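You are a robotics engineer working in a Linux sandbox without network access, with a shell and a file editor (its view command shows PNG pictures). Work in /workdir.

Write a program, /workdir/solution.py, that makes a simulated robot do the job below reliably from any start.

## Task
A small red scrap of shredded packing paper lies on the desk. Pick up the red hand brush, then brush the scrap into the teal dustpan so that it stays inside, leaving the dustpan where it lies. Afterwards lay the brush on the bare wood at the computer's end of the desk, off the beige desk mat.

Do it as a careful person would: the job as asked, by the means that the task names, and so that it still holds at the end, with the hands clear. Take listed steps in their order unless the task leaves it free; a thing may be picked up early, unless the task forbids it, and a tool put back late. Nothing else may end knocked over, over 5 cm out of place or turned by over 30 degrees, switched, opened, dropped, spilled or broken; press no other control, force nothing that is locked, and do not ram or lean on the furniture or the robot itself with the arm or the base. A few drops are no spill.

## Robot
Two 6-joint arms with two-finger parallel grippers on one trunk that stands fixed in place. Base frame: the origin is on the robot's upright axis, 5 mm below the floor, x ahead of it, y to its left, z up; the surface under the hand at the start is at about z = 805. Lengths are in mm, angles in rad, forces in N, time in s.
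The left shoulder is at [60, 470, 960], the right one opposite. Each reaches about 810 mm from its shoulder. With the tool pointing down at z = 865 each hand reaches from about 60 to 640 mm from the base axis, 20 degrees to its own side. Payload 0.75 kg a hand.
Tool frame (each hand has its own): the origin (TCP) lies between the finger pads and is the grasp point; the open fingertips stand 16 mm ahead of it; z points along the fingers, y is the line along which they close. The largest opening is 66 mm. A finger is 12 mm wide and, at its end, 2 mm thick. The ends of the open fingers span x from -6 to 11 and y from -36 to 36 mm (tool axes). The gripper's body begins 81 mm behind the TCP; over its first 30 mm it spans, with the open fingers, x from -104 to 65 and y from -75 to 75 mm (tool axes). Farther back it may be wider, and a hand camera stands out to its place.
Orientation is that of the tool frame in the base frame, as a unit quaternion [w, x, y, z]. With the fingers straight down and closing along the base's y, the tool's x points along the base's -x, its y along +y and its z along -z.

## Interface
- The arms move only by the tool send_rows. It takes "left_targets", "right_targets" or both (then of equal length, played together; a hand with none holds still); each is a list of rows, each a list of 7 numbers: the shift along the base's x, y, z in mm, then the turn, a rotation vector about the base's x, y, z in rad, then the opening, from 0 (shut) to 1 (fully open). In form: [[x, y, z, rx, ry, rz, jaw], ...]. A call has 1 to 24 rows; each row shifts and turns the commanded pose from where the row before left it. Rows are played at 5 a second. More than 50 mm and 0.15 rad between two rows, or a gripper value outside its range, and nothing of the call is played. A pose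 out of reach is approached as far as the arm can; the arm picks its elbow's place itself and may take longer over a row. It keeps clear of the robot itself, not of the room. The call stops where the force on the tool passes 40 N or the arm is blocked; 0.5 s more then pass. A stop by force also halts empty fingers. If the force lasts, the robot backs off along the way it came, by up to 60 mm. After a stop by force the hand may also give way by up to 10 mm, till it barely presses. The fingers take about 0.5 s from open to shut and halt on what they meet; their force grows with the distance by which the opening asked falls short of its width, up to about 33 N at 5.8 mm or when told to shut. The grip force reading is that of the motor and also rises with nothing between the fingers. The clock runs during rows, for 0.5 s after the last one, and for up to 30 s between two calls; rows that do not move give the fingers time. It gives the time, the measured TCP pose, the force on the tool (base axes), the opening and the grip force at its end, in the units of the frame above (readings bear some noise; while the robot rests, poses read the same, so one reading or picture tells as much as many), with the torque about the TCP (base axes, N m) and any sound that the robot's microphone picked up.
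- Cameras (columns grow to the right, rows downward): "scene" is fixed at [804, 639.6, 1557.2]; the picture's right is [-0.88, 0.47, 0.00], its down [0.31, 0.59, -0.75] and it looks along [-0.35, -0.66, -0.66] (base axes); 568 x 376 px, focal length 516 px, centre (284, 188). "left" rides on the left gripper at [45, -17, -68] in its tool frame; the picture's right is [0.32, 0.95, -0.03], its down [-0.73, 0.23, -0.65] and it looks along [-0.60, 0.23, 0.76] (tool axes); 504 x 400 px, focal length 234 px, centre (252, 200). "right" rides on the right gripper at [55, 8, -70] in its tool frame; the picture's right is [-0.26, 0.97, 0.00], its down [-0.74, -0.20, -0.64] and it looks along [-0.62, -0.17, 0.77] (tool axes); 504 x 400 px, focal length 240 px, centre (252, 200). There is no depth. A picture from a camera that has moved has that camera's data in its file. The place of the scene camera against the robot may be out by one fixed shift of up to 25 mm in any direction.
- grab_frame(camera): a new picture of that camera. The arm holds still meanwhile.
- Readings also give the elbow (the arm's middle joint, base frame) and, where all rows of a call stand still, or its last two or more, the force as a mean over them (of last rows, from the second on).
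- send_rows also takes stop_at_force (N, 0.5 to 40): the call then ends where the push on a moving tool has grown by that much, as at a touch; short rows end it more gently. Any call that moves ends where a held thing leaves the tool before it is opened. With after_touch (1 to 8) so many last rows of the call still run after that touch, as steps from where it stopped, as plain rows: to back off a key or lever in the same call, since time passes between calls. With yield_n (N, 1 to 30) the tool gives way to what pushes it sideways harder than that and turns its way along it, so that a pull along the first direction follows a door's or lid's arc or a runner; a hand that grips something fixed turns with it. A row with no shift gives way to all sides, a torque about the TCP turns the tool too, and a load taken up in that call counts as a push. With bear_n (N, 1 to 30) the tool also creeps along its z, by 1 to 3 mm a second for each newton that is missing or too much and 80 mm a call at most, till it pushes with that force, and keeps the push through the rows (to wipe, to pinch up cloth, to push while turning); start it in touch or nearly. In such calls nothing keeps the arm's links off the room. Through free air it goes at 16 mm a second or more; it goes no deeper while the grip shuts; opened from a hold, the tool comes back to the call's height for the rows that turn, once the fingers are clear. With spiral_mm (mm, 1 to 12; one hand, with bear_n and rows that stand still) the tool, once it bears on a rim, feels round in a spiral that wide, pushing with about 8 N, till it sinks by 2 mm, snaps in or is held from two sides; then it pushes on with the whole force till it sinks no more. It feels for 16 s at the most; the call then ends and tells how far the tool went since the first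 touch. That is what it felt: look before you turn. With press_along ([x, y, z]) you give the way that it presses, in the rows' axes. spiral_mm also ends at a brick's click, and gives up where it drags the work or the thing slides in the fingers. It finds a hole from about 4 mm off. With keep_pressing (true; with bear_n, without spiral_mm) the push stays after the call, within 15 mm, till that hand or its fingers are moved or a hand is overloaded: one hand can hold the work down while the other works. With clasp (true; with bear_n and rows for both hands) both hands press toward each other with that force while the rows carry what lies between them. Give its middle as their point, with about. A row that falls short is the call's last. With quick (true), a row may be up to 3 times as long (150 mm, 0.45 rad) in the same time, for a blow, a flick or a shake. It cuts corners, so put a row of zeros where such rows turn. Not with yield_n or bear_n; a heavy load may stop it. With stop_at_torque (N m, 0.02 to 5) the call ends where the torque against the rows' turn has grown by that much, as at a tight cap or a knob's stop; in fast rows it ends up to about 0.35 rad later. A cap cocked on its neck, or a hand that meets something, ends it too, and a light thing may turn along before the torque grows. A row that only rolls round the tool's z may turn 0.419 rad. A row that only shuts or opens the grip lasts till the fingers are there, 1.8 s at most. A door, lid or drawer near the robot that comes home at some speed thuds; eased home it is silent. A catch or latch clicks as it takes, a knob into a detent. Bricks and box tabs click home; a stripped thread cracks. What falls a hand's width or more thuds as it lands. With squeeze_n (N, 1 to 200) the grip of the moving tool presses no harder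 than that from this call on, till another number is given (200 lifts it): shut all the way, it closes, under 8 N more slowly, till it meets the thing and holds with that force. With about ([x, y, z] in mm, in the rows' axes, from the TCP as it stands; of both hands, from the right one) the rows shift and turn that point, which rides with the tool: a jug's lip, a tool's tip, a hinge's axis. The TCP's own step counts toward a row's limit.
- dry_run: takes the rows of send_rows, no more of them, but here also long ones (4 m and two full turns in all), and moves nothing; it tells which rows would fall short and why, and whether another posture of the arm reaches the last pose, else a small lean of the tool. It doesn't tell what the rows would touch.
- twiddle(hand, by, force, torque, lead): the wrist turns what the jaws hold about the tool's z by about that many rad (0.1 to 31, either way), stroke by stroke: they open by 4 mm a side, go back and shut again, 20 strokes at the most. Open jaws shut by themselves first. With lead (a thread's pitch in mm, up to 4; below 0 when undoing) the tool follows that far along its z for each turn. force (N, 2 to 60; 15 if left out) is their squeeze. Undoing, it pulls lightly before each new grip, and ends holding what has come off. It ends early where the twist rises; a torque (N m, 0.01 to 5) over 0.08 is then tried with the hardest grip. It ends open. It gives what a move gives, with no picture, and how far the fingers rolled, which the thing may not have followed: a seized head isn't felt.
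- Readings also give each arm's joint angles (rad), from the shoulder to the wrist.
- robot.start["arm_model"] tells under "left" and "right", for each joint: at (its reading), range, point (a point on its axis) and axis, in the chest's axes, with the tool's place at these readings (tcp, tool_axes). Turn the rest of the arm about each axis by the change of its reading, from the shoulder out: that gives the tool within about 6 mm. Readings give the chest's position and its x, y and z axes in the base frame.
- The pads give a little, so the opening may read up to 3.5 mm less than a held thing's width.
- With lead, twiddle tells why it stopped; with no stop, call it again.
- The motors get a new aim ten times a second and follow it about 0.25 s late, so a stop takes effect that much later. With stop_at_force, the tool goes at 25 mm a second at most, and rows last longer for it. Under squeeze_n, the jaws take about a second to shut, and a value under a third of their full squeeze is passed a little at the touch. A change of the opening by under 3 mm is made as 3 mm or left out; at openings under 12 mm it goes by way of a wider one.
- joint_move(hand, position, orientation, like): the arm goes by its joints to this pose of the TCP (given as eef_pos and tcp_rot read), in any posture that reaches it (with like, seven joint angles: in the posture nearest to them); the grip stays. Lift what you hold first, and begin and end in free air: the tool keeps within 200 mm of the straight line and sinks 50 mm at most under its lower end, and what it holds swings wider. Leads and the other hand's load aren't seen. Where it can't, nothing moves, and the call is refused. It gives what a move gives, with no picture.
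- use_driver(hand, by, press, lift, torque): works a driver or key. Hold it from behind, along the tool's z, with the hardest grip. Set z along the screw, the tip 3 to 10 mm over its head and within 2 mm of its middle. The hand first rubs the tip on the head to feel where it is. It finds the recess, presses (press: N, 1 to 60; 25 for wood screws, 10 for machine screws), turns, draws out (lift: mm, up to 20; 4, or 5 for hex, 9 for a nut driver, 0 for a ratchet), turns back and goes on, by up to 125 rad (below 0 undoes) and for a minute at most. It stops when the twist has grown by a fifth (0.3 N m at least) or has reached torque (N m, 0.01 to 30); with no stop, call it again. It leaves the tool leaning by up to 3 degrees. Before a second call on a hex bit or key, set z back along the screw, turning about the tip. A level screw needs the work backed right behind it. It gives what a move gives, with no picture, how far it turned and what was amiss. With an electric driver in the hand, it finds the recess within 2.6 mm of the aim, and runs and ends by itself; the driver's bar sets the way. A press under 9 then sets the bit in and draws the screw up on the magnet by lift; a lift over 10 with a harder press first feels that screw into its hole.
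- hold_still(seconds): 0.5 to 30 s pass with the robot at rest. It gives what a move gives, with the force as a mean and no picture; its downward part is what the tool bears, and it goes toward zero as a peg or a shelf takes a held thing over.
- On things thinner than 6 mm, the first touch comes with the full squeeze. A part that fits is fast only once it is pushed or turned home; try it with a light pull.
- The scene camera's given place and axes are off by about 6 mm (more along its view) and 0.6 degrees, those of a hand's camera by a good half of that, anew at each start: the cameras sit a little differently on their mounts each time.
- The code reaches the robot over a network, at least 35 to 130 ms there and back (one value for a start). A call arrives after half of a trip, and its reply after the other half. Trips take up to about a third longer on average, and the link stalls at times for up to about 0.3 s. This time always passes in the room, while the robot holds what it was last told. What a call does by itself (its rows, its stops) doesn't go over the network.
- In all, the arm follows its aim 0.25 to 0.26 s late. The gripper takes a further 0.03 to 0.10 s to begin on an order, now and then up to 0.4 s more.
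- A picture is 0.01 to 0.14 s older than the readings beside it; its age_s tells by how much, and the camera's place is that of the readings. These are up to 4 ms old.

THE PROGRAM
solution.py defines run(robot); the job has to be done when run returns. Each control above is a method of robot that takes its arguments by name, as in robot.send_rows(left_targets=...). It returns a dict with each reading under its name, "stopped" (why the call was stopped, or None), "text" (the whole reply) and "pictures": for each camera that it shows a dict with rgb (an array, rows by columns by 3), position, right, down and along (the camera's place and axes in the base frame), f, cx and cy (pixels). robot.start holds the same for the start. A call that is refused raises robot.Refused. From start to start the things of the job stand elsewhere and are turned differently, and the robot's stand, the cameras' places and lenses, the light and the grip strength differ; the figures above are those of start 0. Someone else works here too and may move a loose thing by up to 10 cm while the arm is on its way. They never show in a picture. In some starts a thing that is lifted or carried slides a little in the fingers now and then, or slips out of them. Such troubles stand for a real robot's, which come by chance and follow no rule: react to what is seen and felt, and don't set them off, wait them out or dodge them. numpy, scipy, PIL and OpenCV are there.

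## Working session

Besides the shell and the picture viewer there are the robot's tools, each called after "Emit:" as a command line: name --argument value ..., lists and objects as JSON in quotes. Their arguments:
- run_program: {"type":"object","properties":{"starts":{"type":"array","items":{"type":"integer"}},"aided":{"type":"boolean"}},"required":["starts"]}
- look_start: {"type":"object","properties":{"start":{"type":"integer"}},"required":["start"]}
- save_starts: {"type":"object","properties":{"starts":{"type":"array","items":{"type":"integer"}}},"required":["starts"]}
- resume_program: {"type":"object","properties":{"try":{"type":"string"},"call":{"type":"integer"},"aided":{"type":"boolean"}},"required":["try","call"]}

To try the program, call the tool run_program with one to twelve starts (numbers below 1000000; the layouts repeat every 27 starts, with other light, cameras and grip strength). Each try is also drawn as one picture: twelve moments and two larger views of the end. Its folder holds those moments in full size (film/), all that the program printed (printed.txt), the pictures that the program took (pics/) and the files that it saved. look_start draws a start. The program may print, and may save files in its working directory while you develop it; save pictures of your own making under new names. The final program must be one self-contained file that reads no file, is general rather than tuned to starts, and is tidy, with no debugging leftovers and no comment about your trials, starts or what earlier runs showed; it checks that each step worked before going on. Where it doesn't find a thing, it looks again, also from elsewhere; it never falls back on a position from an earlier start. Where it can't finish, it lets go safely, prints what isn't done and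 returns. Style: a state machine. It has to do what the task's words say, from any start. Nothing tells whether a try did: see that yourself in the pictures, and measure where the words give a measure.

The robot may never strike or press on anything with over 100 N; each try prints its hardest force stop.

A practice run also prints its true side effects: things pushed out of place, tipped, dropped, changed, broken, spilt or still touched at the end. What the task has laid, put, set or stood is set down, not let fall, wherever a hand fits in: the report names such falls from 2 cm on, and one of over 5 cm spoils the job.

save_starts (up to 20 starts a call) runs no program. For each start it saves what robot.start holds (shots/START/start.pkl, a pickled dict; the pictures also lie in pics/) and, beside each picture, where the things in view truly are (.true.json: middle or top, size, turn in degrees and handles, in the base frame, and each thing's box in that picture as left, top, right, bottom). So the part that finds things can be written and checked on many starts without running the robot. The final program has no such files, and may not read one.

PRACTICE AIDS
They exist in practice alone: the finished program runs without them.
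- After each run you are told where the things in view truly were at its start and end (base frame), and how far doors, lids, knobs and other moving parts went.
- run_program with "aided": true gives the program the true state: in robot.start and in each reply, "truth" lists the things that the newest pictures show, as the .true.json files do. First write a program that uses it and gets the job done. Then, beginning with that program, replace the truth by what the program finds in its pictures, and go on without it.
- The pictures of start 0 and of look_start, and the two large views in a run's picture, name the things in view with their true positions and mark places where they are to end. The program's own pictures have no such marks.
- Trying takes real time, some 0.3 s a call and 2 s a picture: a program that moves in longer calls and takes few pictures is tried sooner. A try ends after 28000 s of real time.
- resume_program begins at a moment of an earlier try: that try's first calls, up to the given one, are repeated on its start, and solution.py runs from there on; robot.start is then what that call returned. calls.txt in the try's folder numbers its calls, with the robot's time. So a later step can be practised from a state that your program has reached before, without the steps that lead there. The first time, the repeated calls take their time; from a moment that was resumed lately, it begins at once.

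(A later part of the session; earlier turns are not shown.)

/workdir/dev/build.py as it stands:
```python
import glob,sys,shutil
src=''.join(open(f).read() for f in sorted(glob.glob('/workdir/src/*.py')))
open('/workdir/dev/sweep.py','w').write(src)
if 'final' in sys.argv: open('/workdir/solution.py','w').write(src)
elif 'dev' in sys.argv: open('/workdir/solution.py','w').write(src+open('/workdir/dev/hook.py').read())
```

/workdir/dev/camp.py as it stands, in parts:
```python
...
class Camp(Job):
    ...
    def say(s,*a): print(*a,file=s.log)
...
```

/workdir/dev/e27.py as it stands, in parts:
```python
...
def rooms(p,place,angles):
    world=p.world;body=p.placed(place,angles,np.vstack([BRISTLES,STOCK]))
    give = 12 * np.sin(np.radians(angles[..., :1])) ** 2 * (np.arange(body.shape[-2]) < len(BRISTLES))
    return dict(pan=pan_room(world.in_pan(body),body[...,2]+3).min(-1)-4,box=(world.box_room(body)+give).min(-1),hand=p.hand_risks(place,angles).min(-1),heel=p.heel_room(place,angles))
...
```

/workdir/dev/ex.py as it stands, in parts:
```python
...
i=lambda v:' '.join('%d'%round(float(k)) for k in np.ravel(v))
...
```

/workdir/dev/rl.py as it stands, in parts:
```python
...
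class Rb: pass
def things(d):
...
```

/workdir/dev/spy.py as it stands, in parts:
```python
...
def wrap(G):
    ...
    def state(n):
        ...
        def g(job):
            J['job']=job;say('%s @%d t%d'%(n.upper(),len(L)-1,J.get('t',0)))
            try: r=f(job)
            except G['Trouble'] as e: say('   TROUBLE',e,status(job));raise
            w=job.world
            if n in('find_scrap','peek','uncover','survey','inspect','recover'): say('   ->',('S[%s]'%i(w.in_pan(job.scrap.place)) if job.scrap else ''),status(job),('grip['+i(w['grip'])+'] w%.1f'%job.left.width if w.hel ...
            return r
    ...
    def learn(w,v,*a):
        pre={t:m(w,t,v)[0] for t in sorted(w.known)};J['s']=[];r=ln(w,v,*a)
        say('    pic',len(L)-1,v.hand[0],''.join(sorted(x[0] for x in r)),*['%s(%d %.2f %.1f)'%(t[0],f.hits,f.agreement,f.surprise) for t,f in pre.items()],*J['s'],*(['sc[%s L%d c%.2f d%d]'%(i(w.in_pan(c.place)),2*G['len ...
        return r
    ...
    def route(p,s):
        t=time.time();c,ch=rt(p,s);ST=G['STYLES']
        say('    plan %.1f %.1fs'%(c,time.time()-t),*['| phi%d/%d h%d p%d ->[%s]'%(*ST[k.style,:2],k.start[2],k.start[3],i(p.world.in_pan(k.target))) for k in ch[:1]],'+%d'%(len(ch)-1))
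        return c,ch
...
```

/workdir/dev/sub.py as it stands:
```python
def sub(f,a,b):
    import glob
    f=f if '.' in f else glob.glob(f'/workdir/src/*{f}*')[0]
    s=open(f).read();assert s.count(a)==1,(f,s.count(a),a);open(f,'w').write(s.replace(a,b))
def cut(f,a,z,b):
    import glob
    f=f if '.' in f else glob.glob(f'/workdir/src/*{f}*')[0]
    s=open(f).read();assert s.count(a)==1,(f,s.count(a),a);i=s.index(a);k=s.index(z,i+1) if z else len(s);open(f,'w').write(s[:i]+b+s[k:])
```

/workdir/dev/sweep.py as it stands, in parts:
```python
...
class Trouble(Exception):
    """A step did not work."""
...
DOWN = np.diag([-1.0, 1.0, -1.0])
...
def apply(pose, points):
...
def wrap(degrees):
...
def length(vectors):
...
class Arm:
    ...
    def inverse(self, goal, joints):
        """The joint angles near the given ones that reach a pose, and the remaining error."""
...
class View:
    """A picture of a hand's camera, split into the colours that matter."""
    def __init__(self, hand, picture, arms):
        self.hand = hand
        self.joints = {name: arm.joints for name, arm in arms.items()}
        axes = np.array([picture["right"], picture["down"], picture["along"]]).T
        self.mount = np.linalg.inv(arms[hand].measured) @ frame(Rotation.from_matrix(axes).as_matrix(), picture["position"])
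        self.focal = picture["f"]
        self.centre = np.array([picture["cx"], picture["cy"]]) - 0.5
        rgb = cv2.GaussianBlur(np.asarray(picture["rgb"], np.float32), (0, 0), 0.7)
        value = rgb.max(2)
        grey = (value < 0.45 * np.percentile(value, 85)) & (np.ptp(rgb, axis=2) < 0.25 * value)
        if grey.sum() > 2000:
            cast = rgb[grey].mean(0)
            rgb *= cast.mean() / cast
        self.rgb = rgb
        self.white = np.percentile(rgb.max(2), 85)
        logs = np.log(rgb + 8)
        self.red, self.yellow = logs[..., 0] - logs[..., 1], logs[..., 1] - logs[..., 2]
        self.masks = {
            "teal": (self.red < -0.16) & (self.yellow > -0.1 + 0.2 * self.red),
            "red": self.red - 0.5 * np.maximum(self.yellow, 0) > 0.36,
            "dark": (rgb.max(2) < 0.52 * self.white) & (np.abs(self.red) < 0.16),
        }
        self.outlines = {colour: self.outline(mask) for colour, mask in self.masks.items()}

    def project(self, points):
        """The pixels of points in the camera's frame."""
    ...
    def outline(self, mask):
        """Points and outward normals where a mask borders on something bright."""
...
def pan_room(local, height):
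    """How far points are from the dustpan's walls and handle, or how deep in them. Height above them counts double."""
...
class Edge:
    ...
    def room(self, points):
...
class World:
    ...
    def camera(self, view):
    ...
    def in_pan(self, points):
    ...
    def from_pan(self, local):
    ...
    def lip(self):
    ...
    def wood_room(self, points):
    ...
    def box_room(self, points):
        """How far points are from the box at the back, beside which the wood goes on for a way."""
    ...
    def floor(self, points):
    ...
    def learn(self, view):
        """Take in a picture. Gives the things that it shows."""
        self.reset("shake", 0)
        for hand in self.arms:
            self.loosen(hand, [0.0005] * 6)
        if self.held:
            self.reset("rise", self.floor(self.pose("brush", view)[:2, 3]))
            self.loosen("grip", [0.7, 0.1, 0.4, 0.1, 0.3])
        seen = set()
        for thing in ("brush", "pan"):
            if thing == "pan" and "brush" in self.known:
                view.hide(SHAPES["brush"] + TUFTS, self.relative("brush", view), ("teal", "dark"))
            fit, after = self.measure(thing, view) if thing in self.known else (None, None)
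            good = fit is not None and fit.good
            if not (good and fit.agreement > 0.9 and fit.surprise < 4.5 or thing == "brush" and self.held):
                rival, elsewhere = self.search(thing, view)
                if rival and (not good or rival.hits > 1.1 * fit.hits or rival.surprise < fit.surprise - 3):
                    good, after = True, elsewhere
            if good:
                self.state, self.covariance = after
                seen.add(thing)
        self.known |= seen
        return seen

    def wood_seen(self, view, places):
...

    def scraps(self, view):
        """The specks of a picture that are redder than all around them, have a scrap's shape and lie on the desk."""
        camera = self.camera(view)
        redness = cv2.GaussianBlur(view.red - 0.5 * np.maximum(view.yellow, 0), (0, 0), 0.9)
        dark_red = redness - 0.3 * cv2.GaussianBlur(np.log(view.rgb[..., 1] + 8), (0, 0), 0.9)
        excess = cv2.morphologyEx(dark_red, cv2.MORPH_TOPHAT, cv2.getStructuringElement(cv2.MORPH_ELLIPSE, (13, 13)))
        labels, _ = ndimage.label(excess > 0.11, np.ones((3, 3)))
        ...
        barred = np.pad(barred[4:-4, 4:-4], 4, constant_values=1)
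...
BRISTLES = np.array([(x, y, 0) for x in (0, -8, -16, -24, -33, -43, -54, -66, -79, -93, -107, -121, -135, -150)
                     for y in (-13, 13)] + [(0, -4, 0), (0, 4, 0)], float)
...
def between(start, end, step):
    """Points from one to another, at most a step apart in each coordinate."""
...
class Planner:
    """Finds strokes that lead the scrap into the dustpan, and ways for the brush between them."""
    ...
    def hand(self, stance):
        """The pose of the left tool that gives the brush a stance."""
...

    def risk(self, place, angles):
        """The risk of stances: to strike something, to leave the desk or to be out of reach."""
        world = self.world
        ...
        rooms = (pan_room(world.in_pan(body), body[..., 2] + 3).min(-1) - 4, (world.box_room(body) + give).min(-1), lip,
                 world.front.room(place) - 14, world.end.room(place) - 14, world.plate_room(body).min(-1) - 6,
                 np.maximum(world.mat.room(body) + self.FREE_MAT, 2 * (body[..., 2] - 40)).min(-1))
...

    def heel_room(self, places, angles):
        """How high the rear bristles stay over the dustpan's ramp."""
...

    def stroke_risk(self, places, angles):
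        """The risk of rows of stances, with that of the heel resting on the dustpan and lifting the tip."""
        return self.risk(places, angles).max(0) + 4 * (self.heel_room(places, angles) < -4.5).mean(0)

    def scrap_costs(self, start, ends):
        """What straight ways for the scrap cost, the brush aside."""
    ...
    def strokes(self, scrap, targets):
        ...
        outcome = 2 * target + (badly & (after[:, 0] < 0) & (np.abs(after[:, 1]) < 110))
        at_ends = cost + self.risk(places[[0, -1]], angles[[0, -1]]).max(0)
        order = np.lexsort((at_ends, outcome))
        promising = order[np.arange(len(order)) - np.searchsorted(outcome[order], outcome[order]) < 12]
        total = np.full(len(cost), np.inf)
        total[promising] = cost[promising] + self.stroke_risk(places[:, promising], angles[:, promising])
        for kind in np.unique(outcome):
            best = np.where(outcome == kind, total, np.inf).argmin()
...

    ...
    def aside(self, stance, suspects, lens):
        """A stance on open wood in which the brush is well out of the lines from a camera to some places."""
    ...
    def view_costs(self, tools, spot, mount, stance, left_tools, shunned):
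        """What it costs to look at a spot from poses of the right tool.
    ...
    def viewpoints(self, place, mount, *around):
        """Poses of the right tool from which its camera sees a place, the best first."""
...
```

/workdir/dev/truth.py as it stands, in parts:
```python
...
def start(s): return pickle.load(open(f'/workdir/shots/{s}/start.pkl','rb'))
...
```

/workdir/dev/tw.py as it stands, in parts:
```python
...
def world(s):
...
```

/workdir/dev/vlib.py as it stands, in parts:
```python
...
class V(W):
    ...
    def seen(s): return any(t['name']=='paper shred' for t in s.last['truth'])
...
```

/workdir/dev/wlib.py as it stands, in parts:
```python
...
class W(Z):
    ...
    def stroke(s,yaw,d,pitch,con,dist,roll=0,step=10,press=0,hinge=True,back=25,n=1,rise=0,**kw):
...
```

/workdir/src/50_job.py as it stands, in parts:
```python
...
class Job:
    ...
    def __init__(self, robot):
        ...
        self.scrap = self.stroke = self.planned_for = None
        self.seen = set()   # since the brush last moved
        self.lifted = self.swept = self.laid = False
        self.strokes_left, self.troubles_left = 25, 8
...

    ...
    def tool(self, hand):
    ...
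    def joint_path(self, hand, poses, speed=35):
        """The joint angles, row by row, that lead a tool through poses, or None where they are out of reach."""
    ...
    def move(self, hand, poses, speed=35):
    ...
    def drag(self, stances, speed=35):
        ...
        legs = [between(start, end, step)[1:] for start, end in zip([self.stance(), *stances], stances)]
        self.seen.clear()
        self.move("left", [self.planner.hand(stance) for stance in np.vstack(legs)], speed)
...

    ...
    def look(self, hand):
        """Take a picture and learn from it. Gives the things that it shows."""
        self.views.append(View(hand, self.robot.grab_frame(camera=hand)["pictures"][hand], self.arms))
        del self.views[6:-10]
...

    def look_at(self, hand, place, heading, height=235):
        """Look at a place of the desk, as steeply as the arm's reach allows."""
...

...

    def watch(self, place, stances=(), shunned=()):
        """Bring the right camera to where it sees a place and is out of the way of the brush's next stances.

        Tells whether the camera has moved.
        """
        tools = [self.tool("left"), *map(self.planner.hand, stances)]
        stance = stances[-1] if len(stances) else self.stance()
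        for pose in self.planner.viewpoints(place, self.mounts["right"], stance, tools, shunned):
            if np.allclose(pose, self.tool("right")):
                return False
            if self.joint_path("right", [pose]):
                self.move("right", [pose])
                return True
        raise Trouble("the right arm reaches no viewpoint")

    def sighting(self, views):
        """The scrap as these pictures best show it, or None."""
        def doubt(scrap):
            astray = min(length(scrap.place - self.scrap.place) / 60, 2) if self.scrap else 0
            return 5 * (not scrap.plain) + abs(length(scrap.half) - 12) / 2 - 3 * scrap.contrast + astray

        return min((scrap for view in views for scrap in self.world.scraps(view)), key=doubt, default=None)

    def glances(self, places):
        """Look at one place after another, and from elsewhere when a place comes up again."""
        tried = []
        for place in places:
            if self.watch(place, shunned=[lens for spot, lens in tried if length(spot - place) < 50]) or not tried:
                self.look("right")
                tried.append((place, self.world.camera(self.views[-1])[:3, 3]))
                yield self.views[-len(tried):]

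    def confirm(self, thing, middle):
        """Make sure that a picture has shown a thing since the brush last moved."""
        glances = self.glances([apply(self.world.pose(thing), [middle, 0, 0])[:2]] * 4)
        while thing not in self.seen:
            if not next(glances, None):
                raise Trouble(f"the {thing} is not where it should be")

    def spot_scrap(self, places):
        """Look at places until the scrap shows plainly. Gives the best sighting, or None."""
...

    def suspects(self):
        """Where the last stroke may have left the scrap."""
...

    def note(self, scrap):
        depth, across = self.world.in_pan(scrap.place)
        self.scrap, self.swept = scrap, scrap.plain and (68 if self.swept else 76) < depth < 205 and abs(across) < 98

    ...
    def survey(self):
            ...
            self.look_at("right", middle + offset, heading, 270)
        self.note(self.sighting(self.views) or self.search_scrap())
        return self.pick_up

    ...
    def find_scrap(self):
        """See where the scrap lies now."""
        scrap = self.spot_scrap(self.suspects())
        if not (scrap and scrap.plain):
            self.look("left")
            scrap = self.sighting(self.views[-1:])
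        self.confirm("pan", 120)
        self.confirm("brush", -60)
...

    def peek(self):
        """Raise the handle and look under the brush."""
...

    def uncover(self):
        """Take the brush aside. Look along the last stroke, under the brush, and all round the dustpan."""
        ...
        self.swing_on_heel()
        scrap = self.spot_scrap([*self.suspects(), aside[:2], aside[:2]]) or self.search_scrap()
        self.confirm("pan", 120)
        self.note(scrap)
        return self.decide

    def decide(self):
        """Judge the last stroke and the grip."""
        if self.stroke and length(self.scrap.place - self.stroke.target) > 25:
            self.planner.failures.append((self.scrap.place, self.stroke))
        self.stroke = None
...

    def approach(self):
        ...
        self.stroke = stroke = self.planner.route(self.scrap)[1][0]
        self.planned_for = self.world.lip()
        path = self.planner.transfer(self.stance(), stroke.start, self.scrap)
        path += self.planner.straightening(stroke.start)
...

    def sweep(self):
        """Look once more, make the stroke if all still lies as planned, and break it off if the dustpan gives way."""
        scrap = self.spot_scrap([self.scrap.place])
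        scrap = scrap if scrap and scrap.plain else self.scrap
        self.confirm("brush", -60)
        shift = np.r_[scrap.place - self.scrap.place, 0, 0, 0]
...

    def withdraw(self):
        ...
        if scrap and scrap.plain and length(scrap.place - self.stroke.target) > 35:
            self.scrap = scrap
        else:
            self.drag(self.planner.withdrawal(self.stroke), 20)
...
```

```bash
cd /workdir/dev && cat > ed.py <<'EOF'
from sub import *
sub('view','''        self.outlines = {colour: self.outline(mask) for colour, mask in self.masks.items()}
''','''        self.outlines = {colour: self.outline(mask) for colour, mask in self.masks.items()}
        self.things, self.specks = set(), []    # that it has been found to show
''')
sub('world','''        """Take in a picture. Gives the things that it shows."""''','''        """Take in a picture, and note in it what it shows."""''')
sub('world','''        seen = set()
''','')
sub('world','''                seen.add(thing)
        self.known |= seen
        return seen
''','''                view.things.add(thing)
        self.known |= view.things
        view.specks = self.specks(view) if self.mat else []
''')
sub('world','def scraps(self, view)','def specks(self, view)')
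sub('job','''        self.seen = set()   # since the brush last moved
''','''        self.recent = []    # the views since the brush last moved
''')
sub('job','self.seen.clear()','self.recent = []')
cut('job','        self.views.append(View(hand','    def look_at','''        view = View(hand, self.robot.grab_frame(camera=hand)["pictures"][hand], self.arms)
        self.world.learn(view)
        self.recent.append(view)
        self.views.append(view)
        del self.views[6:-10]
        return view.things

''')
cut('job','    def watch(self','    def suspects','''    def watch(self, place, stances=(), shunned=()):
        """Bring the right camera to where it sees a place and is out of the way of the brush's next stances."""
        tools = [self.tool("left"), *map(self.planner.hand, stances)]
        stance = stances[-1] if len(stances) else self.stance()
        for pose in self.planner.viewpoints(place, self.mounts["right"], stance, tools, shunned):
            if np.allclose(pose, self.tool("right")):
                return
            if self.joint_path("right", [pose]):
                self.move("right", [pose])
                return
        raise Trouble("the right arm reaches no viewpoint")

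    def glance(self, place):
        """Look at a place from where no picture has been taken since the brush last moved."""
        self.watch(place, shunned=[self.world.camera(view)[:3, 3] for view in self.recent])
        self.look("right")

    def confirm(self, thing, middle):
        """Make sure that a picture has shown a thing since the brush last moved."""
        for tries_left in reversed(range(5)):
            if any(thing in view.things for view in self.recent):
                return
            if tries_left:
                self.glance(apply(self.world.pose(thing), [middle, 0, 0])[:2])
        raise Trouble(f"the {thing} is not where it should be")

    def signs(self, speck):
        """How many things speak for a speck being the scrap: its looks, its place and a second line of sight."""
        expected = self.scrap and length(between(*self.suspects()[:2], 10) - speck.place).min() < 45
        twice = any(length(other.place - speck.place) < 12 and length(other.lens - speck.lens) > 40
                    for view in self.recent for other in view.specks)
        return sum(map(bool, (speck.plain, expected, twice)))

    def sighting(self):
        """The best sure sight of the scrap since the brush last moved, or None."""
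        def merit(speck):
            return (2 * self.signs(speck) + 4 * speck.plain + 3 * speck.contrast - abs(length(speck.half) - 12) / 2
                    - length(speck.lens[:2] - speck.place) / 150)

        return max((speck for view in self.recent for speck in view.specks if self.signs(speck) > 1), key=merit, default=None)

    def spot_scrap(self, places):
        """Look at places until the scrap has surely been seen, and again at doubtful specks. Gives it, or None."""
        for place in places:
            if self.sighting():
                break
            self.glance(place)
            doubtful = [speck for speck in self.recent[-1].specks if self.signs(speck)]
            if doubtful and not self.sighting():
                self.glance(max(doubtful, key=lambda speck: speck.contrast).place)
        return self.sighting()

    def search_scrap(self):
        """Look at all that looked like the scrap, and then all round the dustpan."""
        hints = [speck.place for view in self.recent for speck in view.specks if speck.plain][:2]
        scrap = self.spot_scrap(hints + [place for place in self.world.from_pan(self.ROUND) if self.world.wood_room(place) > -30])
        if not scrap:
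            raise Trouble("the scrap is not in sight")
        return scrap

''')
sub('job','''scrap, scrap.plain and (68''','''scrap, (68''')
sub('job','''        self.note(self.sighting(self.views) or self.search_scrap())
''','''        self.recent = list(self.views)
        for view in self.recent:
            view.specks = world.specks(view)
        self.note(self.search_scrap())
''')
cut('job','''        scrap = self.spot_scrap(self.suspects())
''','    def peek','''        if not self.spot_scrap(self.suspects()):
            self.look("left")
        self.confirm("pan", 120)
        self.confirm("brush", -60)
        return self.decide if self.sighting() else self.peek

''')
cut('job','''        if not (scrap and scrap.plain):
            return self.uncover''','    def uncover','''        return self.decide if scrap else self.uncover

''')
cut('job','''        scrap = self.spot_scrap([*self.suspects(), aside''','        if self.stroke and length','''        self.spot_scrap([*self.suspects(), aside[:2], aside[:2]])
        self.search_scrap()
        self.confirm("pan", 120)
        return self.decide

    def decide(self):
        """Judge the last stroke and the grip."""
        self.note(self.sighting())
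''')
sub('job','''        scrap = self.spot_scrap([self.scrap.place])
        scrap = scrap if scrap and scrap.plain else self.scrap
''','''        scrap = self.spot_scrap([self.scrap.place]) or self.scrap
''')
cut('job','''        scrap = self.sighting(self.views[-1:])
        if not scrap and''','            self.scrap = scrap\n','''        scrap = self.spot_scrap([self.stroke.scrap] if self.world.floor(self.stroke.target) else [])
        if scrap and length(scrap.place - self.stroke.target) > 35:
''')
sub('job','''        self.planned_for = self.world.lip()
''','''        if stroke.risk > 40:
            print("The scrap lies where the brush cannot safely get at it.")
            self.strokes_left = 0
            return self.lay_down
        self.planned_for = self.world.lip()
''')
sub('spy.py',"''.join(sorted(x[0] for x in r))","''.join(sorted(x[0] for x in v.things))")
sub('spy.py',"for c in w.scraps(v)]","for c in v.specks]")
sub('spy.py',"if n in('find_scrap','peek','uncover','survey','inspect','recover'): say('   ->',('S[%s]'%i(w.in_pan(job.scrap.place)) if job.scrap else '')","if n in('find_scrap','peek','uncover','survey','inspect','recover'): say('   ->',('S[%s]'%i(w.in_pan(job.sighting().place)) if w.mat and job.sighting() else 'S?')")
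sub('spy.py',"'| phi%d/%d h%d p%d ->[%s]'%(*ST[k.style,:2],k.start[2],k.start[3],","'| phi%d/%d h%d p%d-%d r%.0f ->[%s]'%(*ST[k.style,:2],k.start[2],k.start[3],k.end[3],k.risk,")
EOF
python ed.py && python build.py dev && python -c "import sweep" && grep -n "scraps\|\.seen\|glances" ../src/*.py; sed -n '/def sweep/,/def regrip/p' ../src/50_job.py; cat camp.py
```

```text
    def sweep(self):
        """Look once more, make the stroke if all still lies as planned, and break it off if the dustpan gives way."""
        scrap = self.spot_scrap([self.scrap.place]) or self.scrap
        self.confirm("brush", -60)
        shift = np.r_[scrap.place - self.scrap.place, 0, 0, 0]
        if length(shift) > 10 or length(self.world.lip() - self.planned_for).max() > 8:
            self.scrap, self.stroke = scrap, None
            return self.find_scrap
        legs, lip = self.planner.legs(self.stroke, shift), self.world.lip()
        self.watch(self.stroke.target, np.vstack([*legs, self.planner.withdrawal(self.stroke)]))
        self.scrap = Scrap(self.stroke.target, scrap.half)
        self.drag(legs[0])
        for leg in legs[1:]:
            self.drag(leg, 30)
            self.world.loosen("pan", np.array([4, 4, 1]) * (len(legs) > 2))
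            self.look("right")
            if length(self.world.lip() - lip).max() > 7:
                self.stroke.end, self.scrap = leg[-1], Scrap(self.stroke.target + (leg[-1] - self.stroke.end)[:2], scrap.half)
                break
        return self.withdraw

    def withdraw(self):
        """Take the brush back off the scrap, unless that is seen to have stayed behind."""
        scrap = self.spot_scrap([self.stroke.scrap] if self.world.floor(self.stroke.target) else [])
        if scrap and length(scrap.place - self.stroke.target) > 35:
            self.scrap = scrap
        else:
            self.drag(self.planner.withdrawal(self.stroke), 20)
        return self.find_scrap

    def regrip(self):
"campaign: many lip crossings with random parameters; the brush itself takes the scrap back out"
from ex import *
import ex,sweep,signal,traceback,time,resource
class RR(R):
    fresh=False
    def note(s,o):
        R.note(s,o)
        if 'truth' in o: s.fresh=any(t['name']=='paper shred' for t in o['truth'])
class Camp(Job):
    trial=None;begun=False;fails=0
    def say(s,*a): print(*a,file=s.log)
    def sighting(s,views):
        c=Job.sighting(s,views)
        if not s.robot.fresh or not s.world.held:
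            if c and c.plain and s.world.held: s.say('  only seen',i(s.world.in_pan(c.place)),len(s.npic))
            return c
        u,v,a,t=S();w=s.world
        if not(c and c.plain) or length(w.in_pan(c.place)-[u,v])>7: s.say('  missed',i(S()),c and (i(w.in_pan(c.place)),round(c.contrast,2)),len(s.npic))
        return Scrap(w.from_pan([u,v]),12*direction(w['pan'][2]+a),contrast=1)
    def look(s,h): s.npic.append(0);return Job.look(s,h)
    def decide(s):
        w=s.world;u,v=w.in_pan(s.scrap.place);a=(bearing(s.scrap.half)-w['pan'][2])%180
        if s.trial and s.done:
            s.say(s.trial[0],i(s.trial[1]),'>',i([u,v,a,S()[3]]),'|',i(wrap(P()-s.p0)));s.fails=(s.fails+1)*(s.trial[0]=='X' and u<4)
        s.trial=s.stroke=None
        if time.time()>s.end: return None
        if (np.abs(w['grip'][:3]-s.HANDLE.place)>[16,8,12]).any(): return s.regrip
        if 0<u<210 and abs(v)<122 and u>47: s.say('in the pan');return None
        return s.approach
    def approach(s):
        w=s.world;c=s.scrap;u,v=w.in_pan(c.place);a=(bearing(c.half)-w['pan'][2])%180;rng=s.rng;pl=s.planner;away=abs(wrap(w['pan'][2]))>135
        if not(-80<u<47 and abs(v)<100): return Job.approach(s)
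        v0=s.v0 if away else -25;best=None
        cross=u<1 and u>-50 and abs(v-v0)<35 and s.fails<rng.choice([1,1,2])
        for attempt in (cross,False):
            lean=rng.choice([14,22,22,30]);p,ah=[(2.5,-18),(2.5,-36),(4,-26),(7,-18),(11,-14)][rng.integers(5)];pace=rng.choice([14,14,40]);wig=int(pace<20 and rng.random()<.4)
            kind=rng.choice(3,p=[.6,.3,.1]);best=None
            for k in range(400):
                if attempt:
                    skew=rng.uniform(8,48);phi=rng.uniform(80,120) if away else rng.uniform(70,105)
                    h=wrap(w['pan'][2]+(90+skew if away else skew-90));sd=-1 if away else 1;way=direction(h+sd*phi);d=(26-u)/max(way@direction(w['pan'][2]),.3);st=(p,-sd*lean,ah,22,-10)
                else:
                    tg=np.array([rng.uniform(-42,-14),v0+rng.uniform(-22,22)]);d=length(tg-[u,v]);way=(w.from_pan(tg)-c.place)/d
                    if k%100==99: kind=rng.integers(3)
                    sd=rng.choice([-1,1]);phi=[sd*rng.uniform(78,105),rng.uniform(-15,15),rng.uniform(165,195)][kind];h=wrap(bearing(way)-phi)
                    st=[(7,-sd*22,-19,24,-10),(12,0,0,16,-6),(22,0,-12,32,0)][kind]
                    if d<20 or not -115<h<30: continue
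                t=c.place-st[2]*direction(h);A=np.r_[t-way*(st[3]+c.extent(way)),h,st[:2]];B=np.r_[t+way*(d+st[4]),h,st[:2]];K=np.linspace(A,B,6)
                r=pl.risk(K[:,:2],K[:,2:]).max()
                if best is None or r<best[0]: best=(r,A,B,c.place+way*d,[away,lean,p,ah,skew,phi,pace,wig] if attempt else [kind,wrap(h-w['pan'][2]),phi,*tg])
                if r<1.8: break
            if best and best[0]<3.5: break
        if not best or best[0]>9: s.say('stuck',i([u,v]));return Job.approach(s)
        r,A,B,tg,par=best;s.pace,s.wig=(pace,wig) if attempt else (18,0)
        s.trial=('X' if attempt else 'reset',[*par,u,v,a,S()[3]]);s.done=False;s.p0=P()
        s.stroke=Stroke(c.place,tg,0,0,A,B);s.planned_for=w.lip()
        path=pl.transfer(s.stance(),A,c)+[np.r_[A[:4],0]];s.watch(c.place,path);s.drag(path)
        return s.sweep
    def sweep(s):
        if not s.trial: return Job.sweep(s)
        c=s.spot_scrap([s.scrap.place]);c=c if c and c.plain else s.scrap;s.confirm('brush',-60);w=s.world
        if length(c.place-s.scrap.place)>5 or length(wrap(P()-s.p0))>3: s.say('  disturbed',s.trial[0],i(s.trial[1]),'>',i(S()),'|',i(wrap(P()-s.p0)))
        if length(c.place-s.scrap.place)>5: s.scrap,s.stroke=c,None;return s.find_scrap
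        s.p0=P();A,B=s.stroke.start,s.stroke.end;path=between(A,B,s.pace if not s.wig else 3)
        if s.wig: path[:,:2]+=8*np.array([(0,1,1,0,-1,-1)[k%6] for k in range(len(path))])[:,None]*direction(A[2])*(w.in_pan(path-B+np.r_[s.stroke.target,0,0,0])[:,:1]>-12)
        s.watch(s.stroke.target,[s.planner.withdrawal(s.stroke),A,B]);s.scrap=Scrap(s.stroke.target,c.half)
        s.drag(path[:1]);s.seen.clear();s.move('left',[s.planner.hand(q) for q in path[1:]],48);s.look('right');s.done=True
        if s.robot.fresh: s.say('  at end',i(S()),'|',i(wrap(P()-s.p0)))
        return s.withdraw
def main(robot,limit,v0=10):
    def bark(*a): raise SystemError('watchdog')
    signal.signal(signal.SIGALRM,bark);signal.alarm(limit+400);log=open('camp.txt','w',buffering=1);bad=0
    try:
        j=Camp(RR(robot));j.log=log;j.npic=[];j.v0=v0;j.end=time.time()+limit;j.rng=np.random.default_rng();state=j.survey
        while state and bad<8 and time.time()<j.end+200:
            if state.__name__ in('peek','uncover','regrip'): j.say(' ',state.__name__,len(j.npic))
            try: state=state()
            except (Trouble,robot.Refused) as e: j.say('TROUBLE',state.__name__,e,len(j.npic));bad+=1;j.trial=None;state=j.recover
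    except BaseException: print(traceback.format_exc()[-700:],file=log)
    signal.alarm(0);print(resource.getrusage(0).ru_maxrss//1000,'MB',int(time.process_time()))
```

```bash
cd /workdir/dev && cat > ed.py <<'EOF'
from sub import *
sub('job','''        scrap = self.spot_scrap([self.scrap.place]) or self.scrap
''','''        scrap = self.spot_scrap([self.scrap.place])
        scrap = scrap if scrap and scrap.plain else self.scrap
''')
sub('plan','''    def risk(self, place, angles):
        """The risk of stances: to strike something, to leave the desk or to be out of reach."""''','''    def risk(self, place, angles, trailing=False):
        """The risk of stances: to strike something, to leave the desk or to be out of reach.

        Bristles that trail sideways ride up the low front part of the dustpan's walls.
        """''')
cut('plan','        give = 12 *','                 world.front.room(place) - 14','''        bristle, local = np.arange(body.shape[-2]) < len(BRISTLES), world.in_pan(body)
        ride = np.multiply.outer(trailing, bristle) * np.clip(33 - 0.3 * local[..., 0], 0, 15)
        give = 12 * np.sin(np.radians(angles[..., :1])) ** 2 * bristle
        rooms = (pan_room(local, body[..., 2] + 3 + ride).min(-1) - 4, (world.box_room(body) + give).min(-1), lip,
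''')
sub('plan','''    def stroke_risk(self, places, angles):
        """The risk of rows of stances, with that of the heel resting on the dustpan and lifting the tip."""
        return self.risk(places, angles).max(0) + 4 * (self.heel_room(places, angles) < -4.5).mean(0)

''','')
sub('plan','''        at_ends = cost + self.risk(places[[0, -1]], angles[[0, -1]]).max(0)
''','''        trailing = (lean != 0) & (np.abs(first) > 80) & (np.abs(wrap(course[target] - world["pan"][2])) < 35)
        at_ends = cost + self.risk(places[[0, 6, -1]], angles[[0, 6, -1]], trailing).max(0)
''')
sub('plan','''        total[promising] = cost[promising] + self.stroke_risk(places[:, promising], angles[:, promising])
''','''        places, angles = places[:, promising], angles[:, promising]
        on_heel = (self.heel_room(places, angles) < -4.5).mean(0)
        total[promising] = cost[promising] + self.risk(places, angles, trailing[promising]).max(0) + 4 * on_heel
''')
sub('plan','at_ends = cost','roughly = cost')
sub('plan','(at_ends, outcome)','(roughly, outcome)')
sub('plan','outcome[order]) < 12]','outcome[order]) < 8]')
EOF
python ed.py && python build.py dev && python e27.py 13,23,16 -22 -100 25;python e27.py 3,25 -22 -100 25 28;  time python e10.py 13 16 23
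```

```text
L 13 gap [ 73.  78.  83. 111.]
4.1 phi-88/-88 h-72 ang27 p2-14 r2.6 [ -22. -100.]>[ 38. -66.] a24
     | pan 29 18 8 -5 -5 -7 -8 -9 -8 -7 | box 12 22 32 41 51 61 70 80 89 98 | hand 0 0 0 0 0 0 0 0 0 0 | heel 2 2 3 3 4 4 4 3 5 6
7.4 phi-112/-88 h-63 ang36 p2-9 r5.9 [ -22. -100.]>[ 38. -84.] a24
     | pan 20 14 6 -5 -5 -7 -9 -10 -10 -10 | box 6 16 27 38 48 59 69 80 91 101 | hand 0 0 0 0 0 0 0 0 0 0 | heel 2 2 2 3 3 3 3 2 3 4
8.1 phi-124/-100 h-66 ang34 p2-14 r5.8 [ -22. -100.]>[  38. -100.] a24
     | pan 18 12 6 0 -3 -5 -7 -8 -7 -7 | box 8 18 29 39 50 60 70 80 91 101 | hand 1 1 0 0 0 0 0 0 0 1 | heel 2 2 3 3 4 5 6 8 11 14
L 23 gap [ 55.  74.  97. 140.]
19.9 phi-112/-112 h-74 ang36 p2-14 r18.4 [ -22. -100.]>[ 38. -84.] a24
     | pan 20 12 2 -4 -6 -8 -9 -11 -10 -9 | box -2 8 18 28 38 47 57 67 77 87 | hand 7 1 0 0 0 0 0 0 0 0 | heel 2 2 3 3 4 4 3 3 4 8
26.5 phi-77/-77 h-74 ang36 p17-17 r24.3 [ -22. -100.]>[70.  8.] a24
     | pan 18 7 9 5 3 3 2 1 15 18 | box 5 21 36 52 68 84 100 116 133 149 | hand 1 0 0 0 0 0 0 0 0 0 | heel 12 12 12 10 8 7 10 12 14 12
26.5 phi-100/-100 h-71 ang39 p2-14 r24.9 [ -22. -100.]>[ 38. -66.] a24
     | pan 21 11 -5 -5 -8 -9 -11 -12 -11 -9 | box -2 8 19 29 40 50 60 71 81 91 | hand 0 0 0 0 0 0 0 0 0 0 | heel 2 2 3 3 4 3 3 2 3 8
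L 16 gap [71. 67. 64. 78.]
3.6 phi-88/-88 h-77 ang12 p2-9 r2.0 [ -22. -100.]>[ 38. -84.] a24
     | pan 36 26 16 7 -5 -6 -8 -9 -9 -10 | box 7 17 26 35 45 54 63 73 82 91 | hand 1 0 0 0 0 0 0 0 0 0 | heel 2 2 2 3 3 4 3 3 4 4
4.3 phi-88/-88 h-62 ang27 p2-14 r2.8 [ -22. -100.]>[ 38. -66.] a24
     | pan 29 18 8 -5 -5 -7 -8 -9 -8 -7 | box 7 16 25 33 42 51 60 69 77 85 | hand 0 0 0 0 0 0 0 0 0 0 | heel 2 2 3 3 4 4 4 3 5 6
5.5 phi-112/-88 h-68 ang22 p2-2 r3.2 [ -22. -100.]>[  38. -100.] a24
     | pan 28 21 13 7 -6 -7 -9 -10 -11 -12 | box 3 14 24 35 45 56 66 76 87 97 | hand 0 0 0 0 0 0 0 0 0 0 | heel 2 2 2 2 2 2 2 3 5 7
L 3 gap [ 69.  73.  78. 103.]
4.5 phi-88/-88 h-67 ang27 p2-14 r3.0 [ -22. -100.]>[ 38. -66.] a24
     | pan 29 18 8 -5 -5 -7 -8 -9 -8 -7 | box 8 17 27 36 46 56 65 75 84 93 | hand 0 0 0 0 0 0 0 0 0 0 | heel 2 2 3 3 4 4 4 3 5 6
9.1 phi-124/-100 h-61 ang34 p2-14 r6.8 [ -22. -100.]>[  38. -100.] a24
     | pan 18 12 6 0 -3 -5 -7 -8 -7 -7 | box 3 14 24 34 45 55 66 76 86 97 | hand 1 0 0 0 0 0 0 0 1 2 | heel 2 2 3 3 4 5 6 8 11 14
9.3 phi-112/-88 h-58 ang36 p2-14 r7.8 [ -22. -100.]>[ 38. -84.] a24
     | pan 20 14 5 0 -4 -6 -7 -7 -7 -6 | box 2 12 23 34 44 55 65 76 86 97 | hand 0 0 0 0 0 0 0 0 0 0 | heel 2 2 3 3 4 5 4 4 6 7
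L 25 gap [64. 64. 64. 79.]
7.4 phi-88/-88 h-62 ang27 p2-14 r5.8 [ -22. -100.]>[ 38. -66.] a24
     | pan 29 18 8 -5 -5 -7 -8 -9 -8 -7 | box 0 9 19 28 37 46 56 65 74 82 | hand 0 0 0 0 0 0 0 0 0 0 | heel 2 2 3 3 4 4 4 3 5 6
10.3 phi-112/-112 h-68 ang22 p2-14 r8.0 [ -22. -100.]>[  38. -100.] a24
     | pan 28 19 10 2 -3 -5 -7 -9 -9 -9 | box -1 8 17 27 36 46 55 65 74 84 | hand 0 0 0 0 0 0 0 0 0 0 | heel 2 2 3 3 4 5 4 4 5 6
10.5 phi-100/-100 h-65 ang24 p2-14 r8.9 [ -22. -100.]>[ 38. -84.] a24
     | pan 29 19 10 2 -4 -6 -8 -9 -8 -7 | box -2 7 17 26 36 45 55 64 74 83 | hand 0 0 0 0 0 0 0 0 0 0 | heel 2 2 3 3 4 5 4 4 5 6
13 20.8 17.0s [ 381. -144.] | phi88/88 h-88 p4-4 r0.2 >180,-178 a101 | phi0/0 h-18 p12-12 r1.2 >-32,-146 a81 | phi-77/-77 h-43 p2-14 r4.1 >-15,-100 a81 | phi-100/-100 h-73 p2-14 r2.2 >38,-84 a116 | phi205/205 h-17 p22-22 r4.5 >95,-66 a82
16 18.0 15.0s [ 346. -239.] | phi15/15 h-48 p12-12 r0.9 >255,-178 a41 | phi8/8 h-14 p12-12 r1.4 >-22,-146 a75 | phi-15/-15 h-75 p12-12 r2.7 >-22,-66 a15 | phi-88/-88 h-72 p2-9 r2.6 >38,-45 a15 | phi205/205 h-25 p22-22 r2.5 >95,-45 a65
23 29.1 18.8s [ 413. -102.] | phi88/88 h-83 p4-4 r0.0 >255,-178 a117 | phi0/0 h-27 p12-12 r1.5 >-15,-146 a83 | phi-77/-77 h-25 p17-17 r8.3 >-22,-100 a83 | phi-112/-112 h-74 p2-14 r7.5 >38,-84 a126 | phi205/205 h-28 p22-22 r2.4 >95,-66 a82
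real	0m51.459s
user	0m45.006s
sys	0m4.104s
```

```bash
cd /workdir && cd dev && python - <<'EOF'
from tw import *
import time
w,S=world(3);p=Planner(w);r=Rb();r.start=start(3);m=View('right',r.start['pictures']['right'],w.arms).mount
for uv,st in(([-20,-100],np.r_[w.from_pan([-50,-100]),-65,3,22]),([115,0],np.r_[w.from_pan([60,-10]),-65,6,22]),([380,-100],np.r_[w.from_pan([410,-80]),-65,6,-22])):
    t=time.time();P=p.viewpoints(w.from_pan(uv),m,st,[p.hand(st)],());c=P@m
    print(time.time()-t,w.in_pan(c[:3,:3,3]).round().tolist(),(c[:3,2,3]-w.desk).round(),length(c[:3,:3,3]-np.r_[w.from_pan(uv),w.desk]).round(),p.view_costs(P[:3],np.r_[w.from_pan(uv),w.desk],m,st,[p.hand(st)],()),Rotation.from_matrix(P[0,:3,:3]@DOWN).as_euler('ZXY',degrees=True),w.arms['right'].inverse(P[0],w.arms['right'].joints))
EOF
```

```text
0.1767253875732422 [[228.0, -61.0], [240.0, -45.0], [237.0, -80.0]] [249. 257. 326.] [354. 370. 415.] [6.4 6.6 6.7] [-30.7  45.    1.1] (array([0.5, 0.6, 1.1, 0.5, 0.8, 0.8]), np.float64(1.2968686250075551e-05))
0.11050128936767578 [[290.0, 14.0], [278.0, 5.0], [259.0, 54.0]] [276. 267. 250.] [327. 313. 294.] [3.2 3.3 3.3] [ -6.2  18.2 -10.8] (array([0.5, 0.4, 1.2, 0.1, 1.2, 0.6]), np.float64(0.0009657920898124947))
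0.11294150352478027 [[302.0, -87.0], [286.0, -91.0], [347.0, -144.0]] [308. 272. 261.] [318. 288. 267.] [4.6 4.7 4.8] [-90.7  10.3  18. ] (array([0.7, 0.4, 1.1, 0.1, 1.2, 2.3]), np.float64(0.009286981776664215))
```

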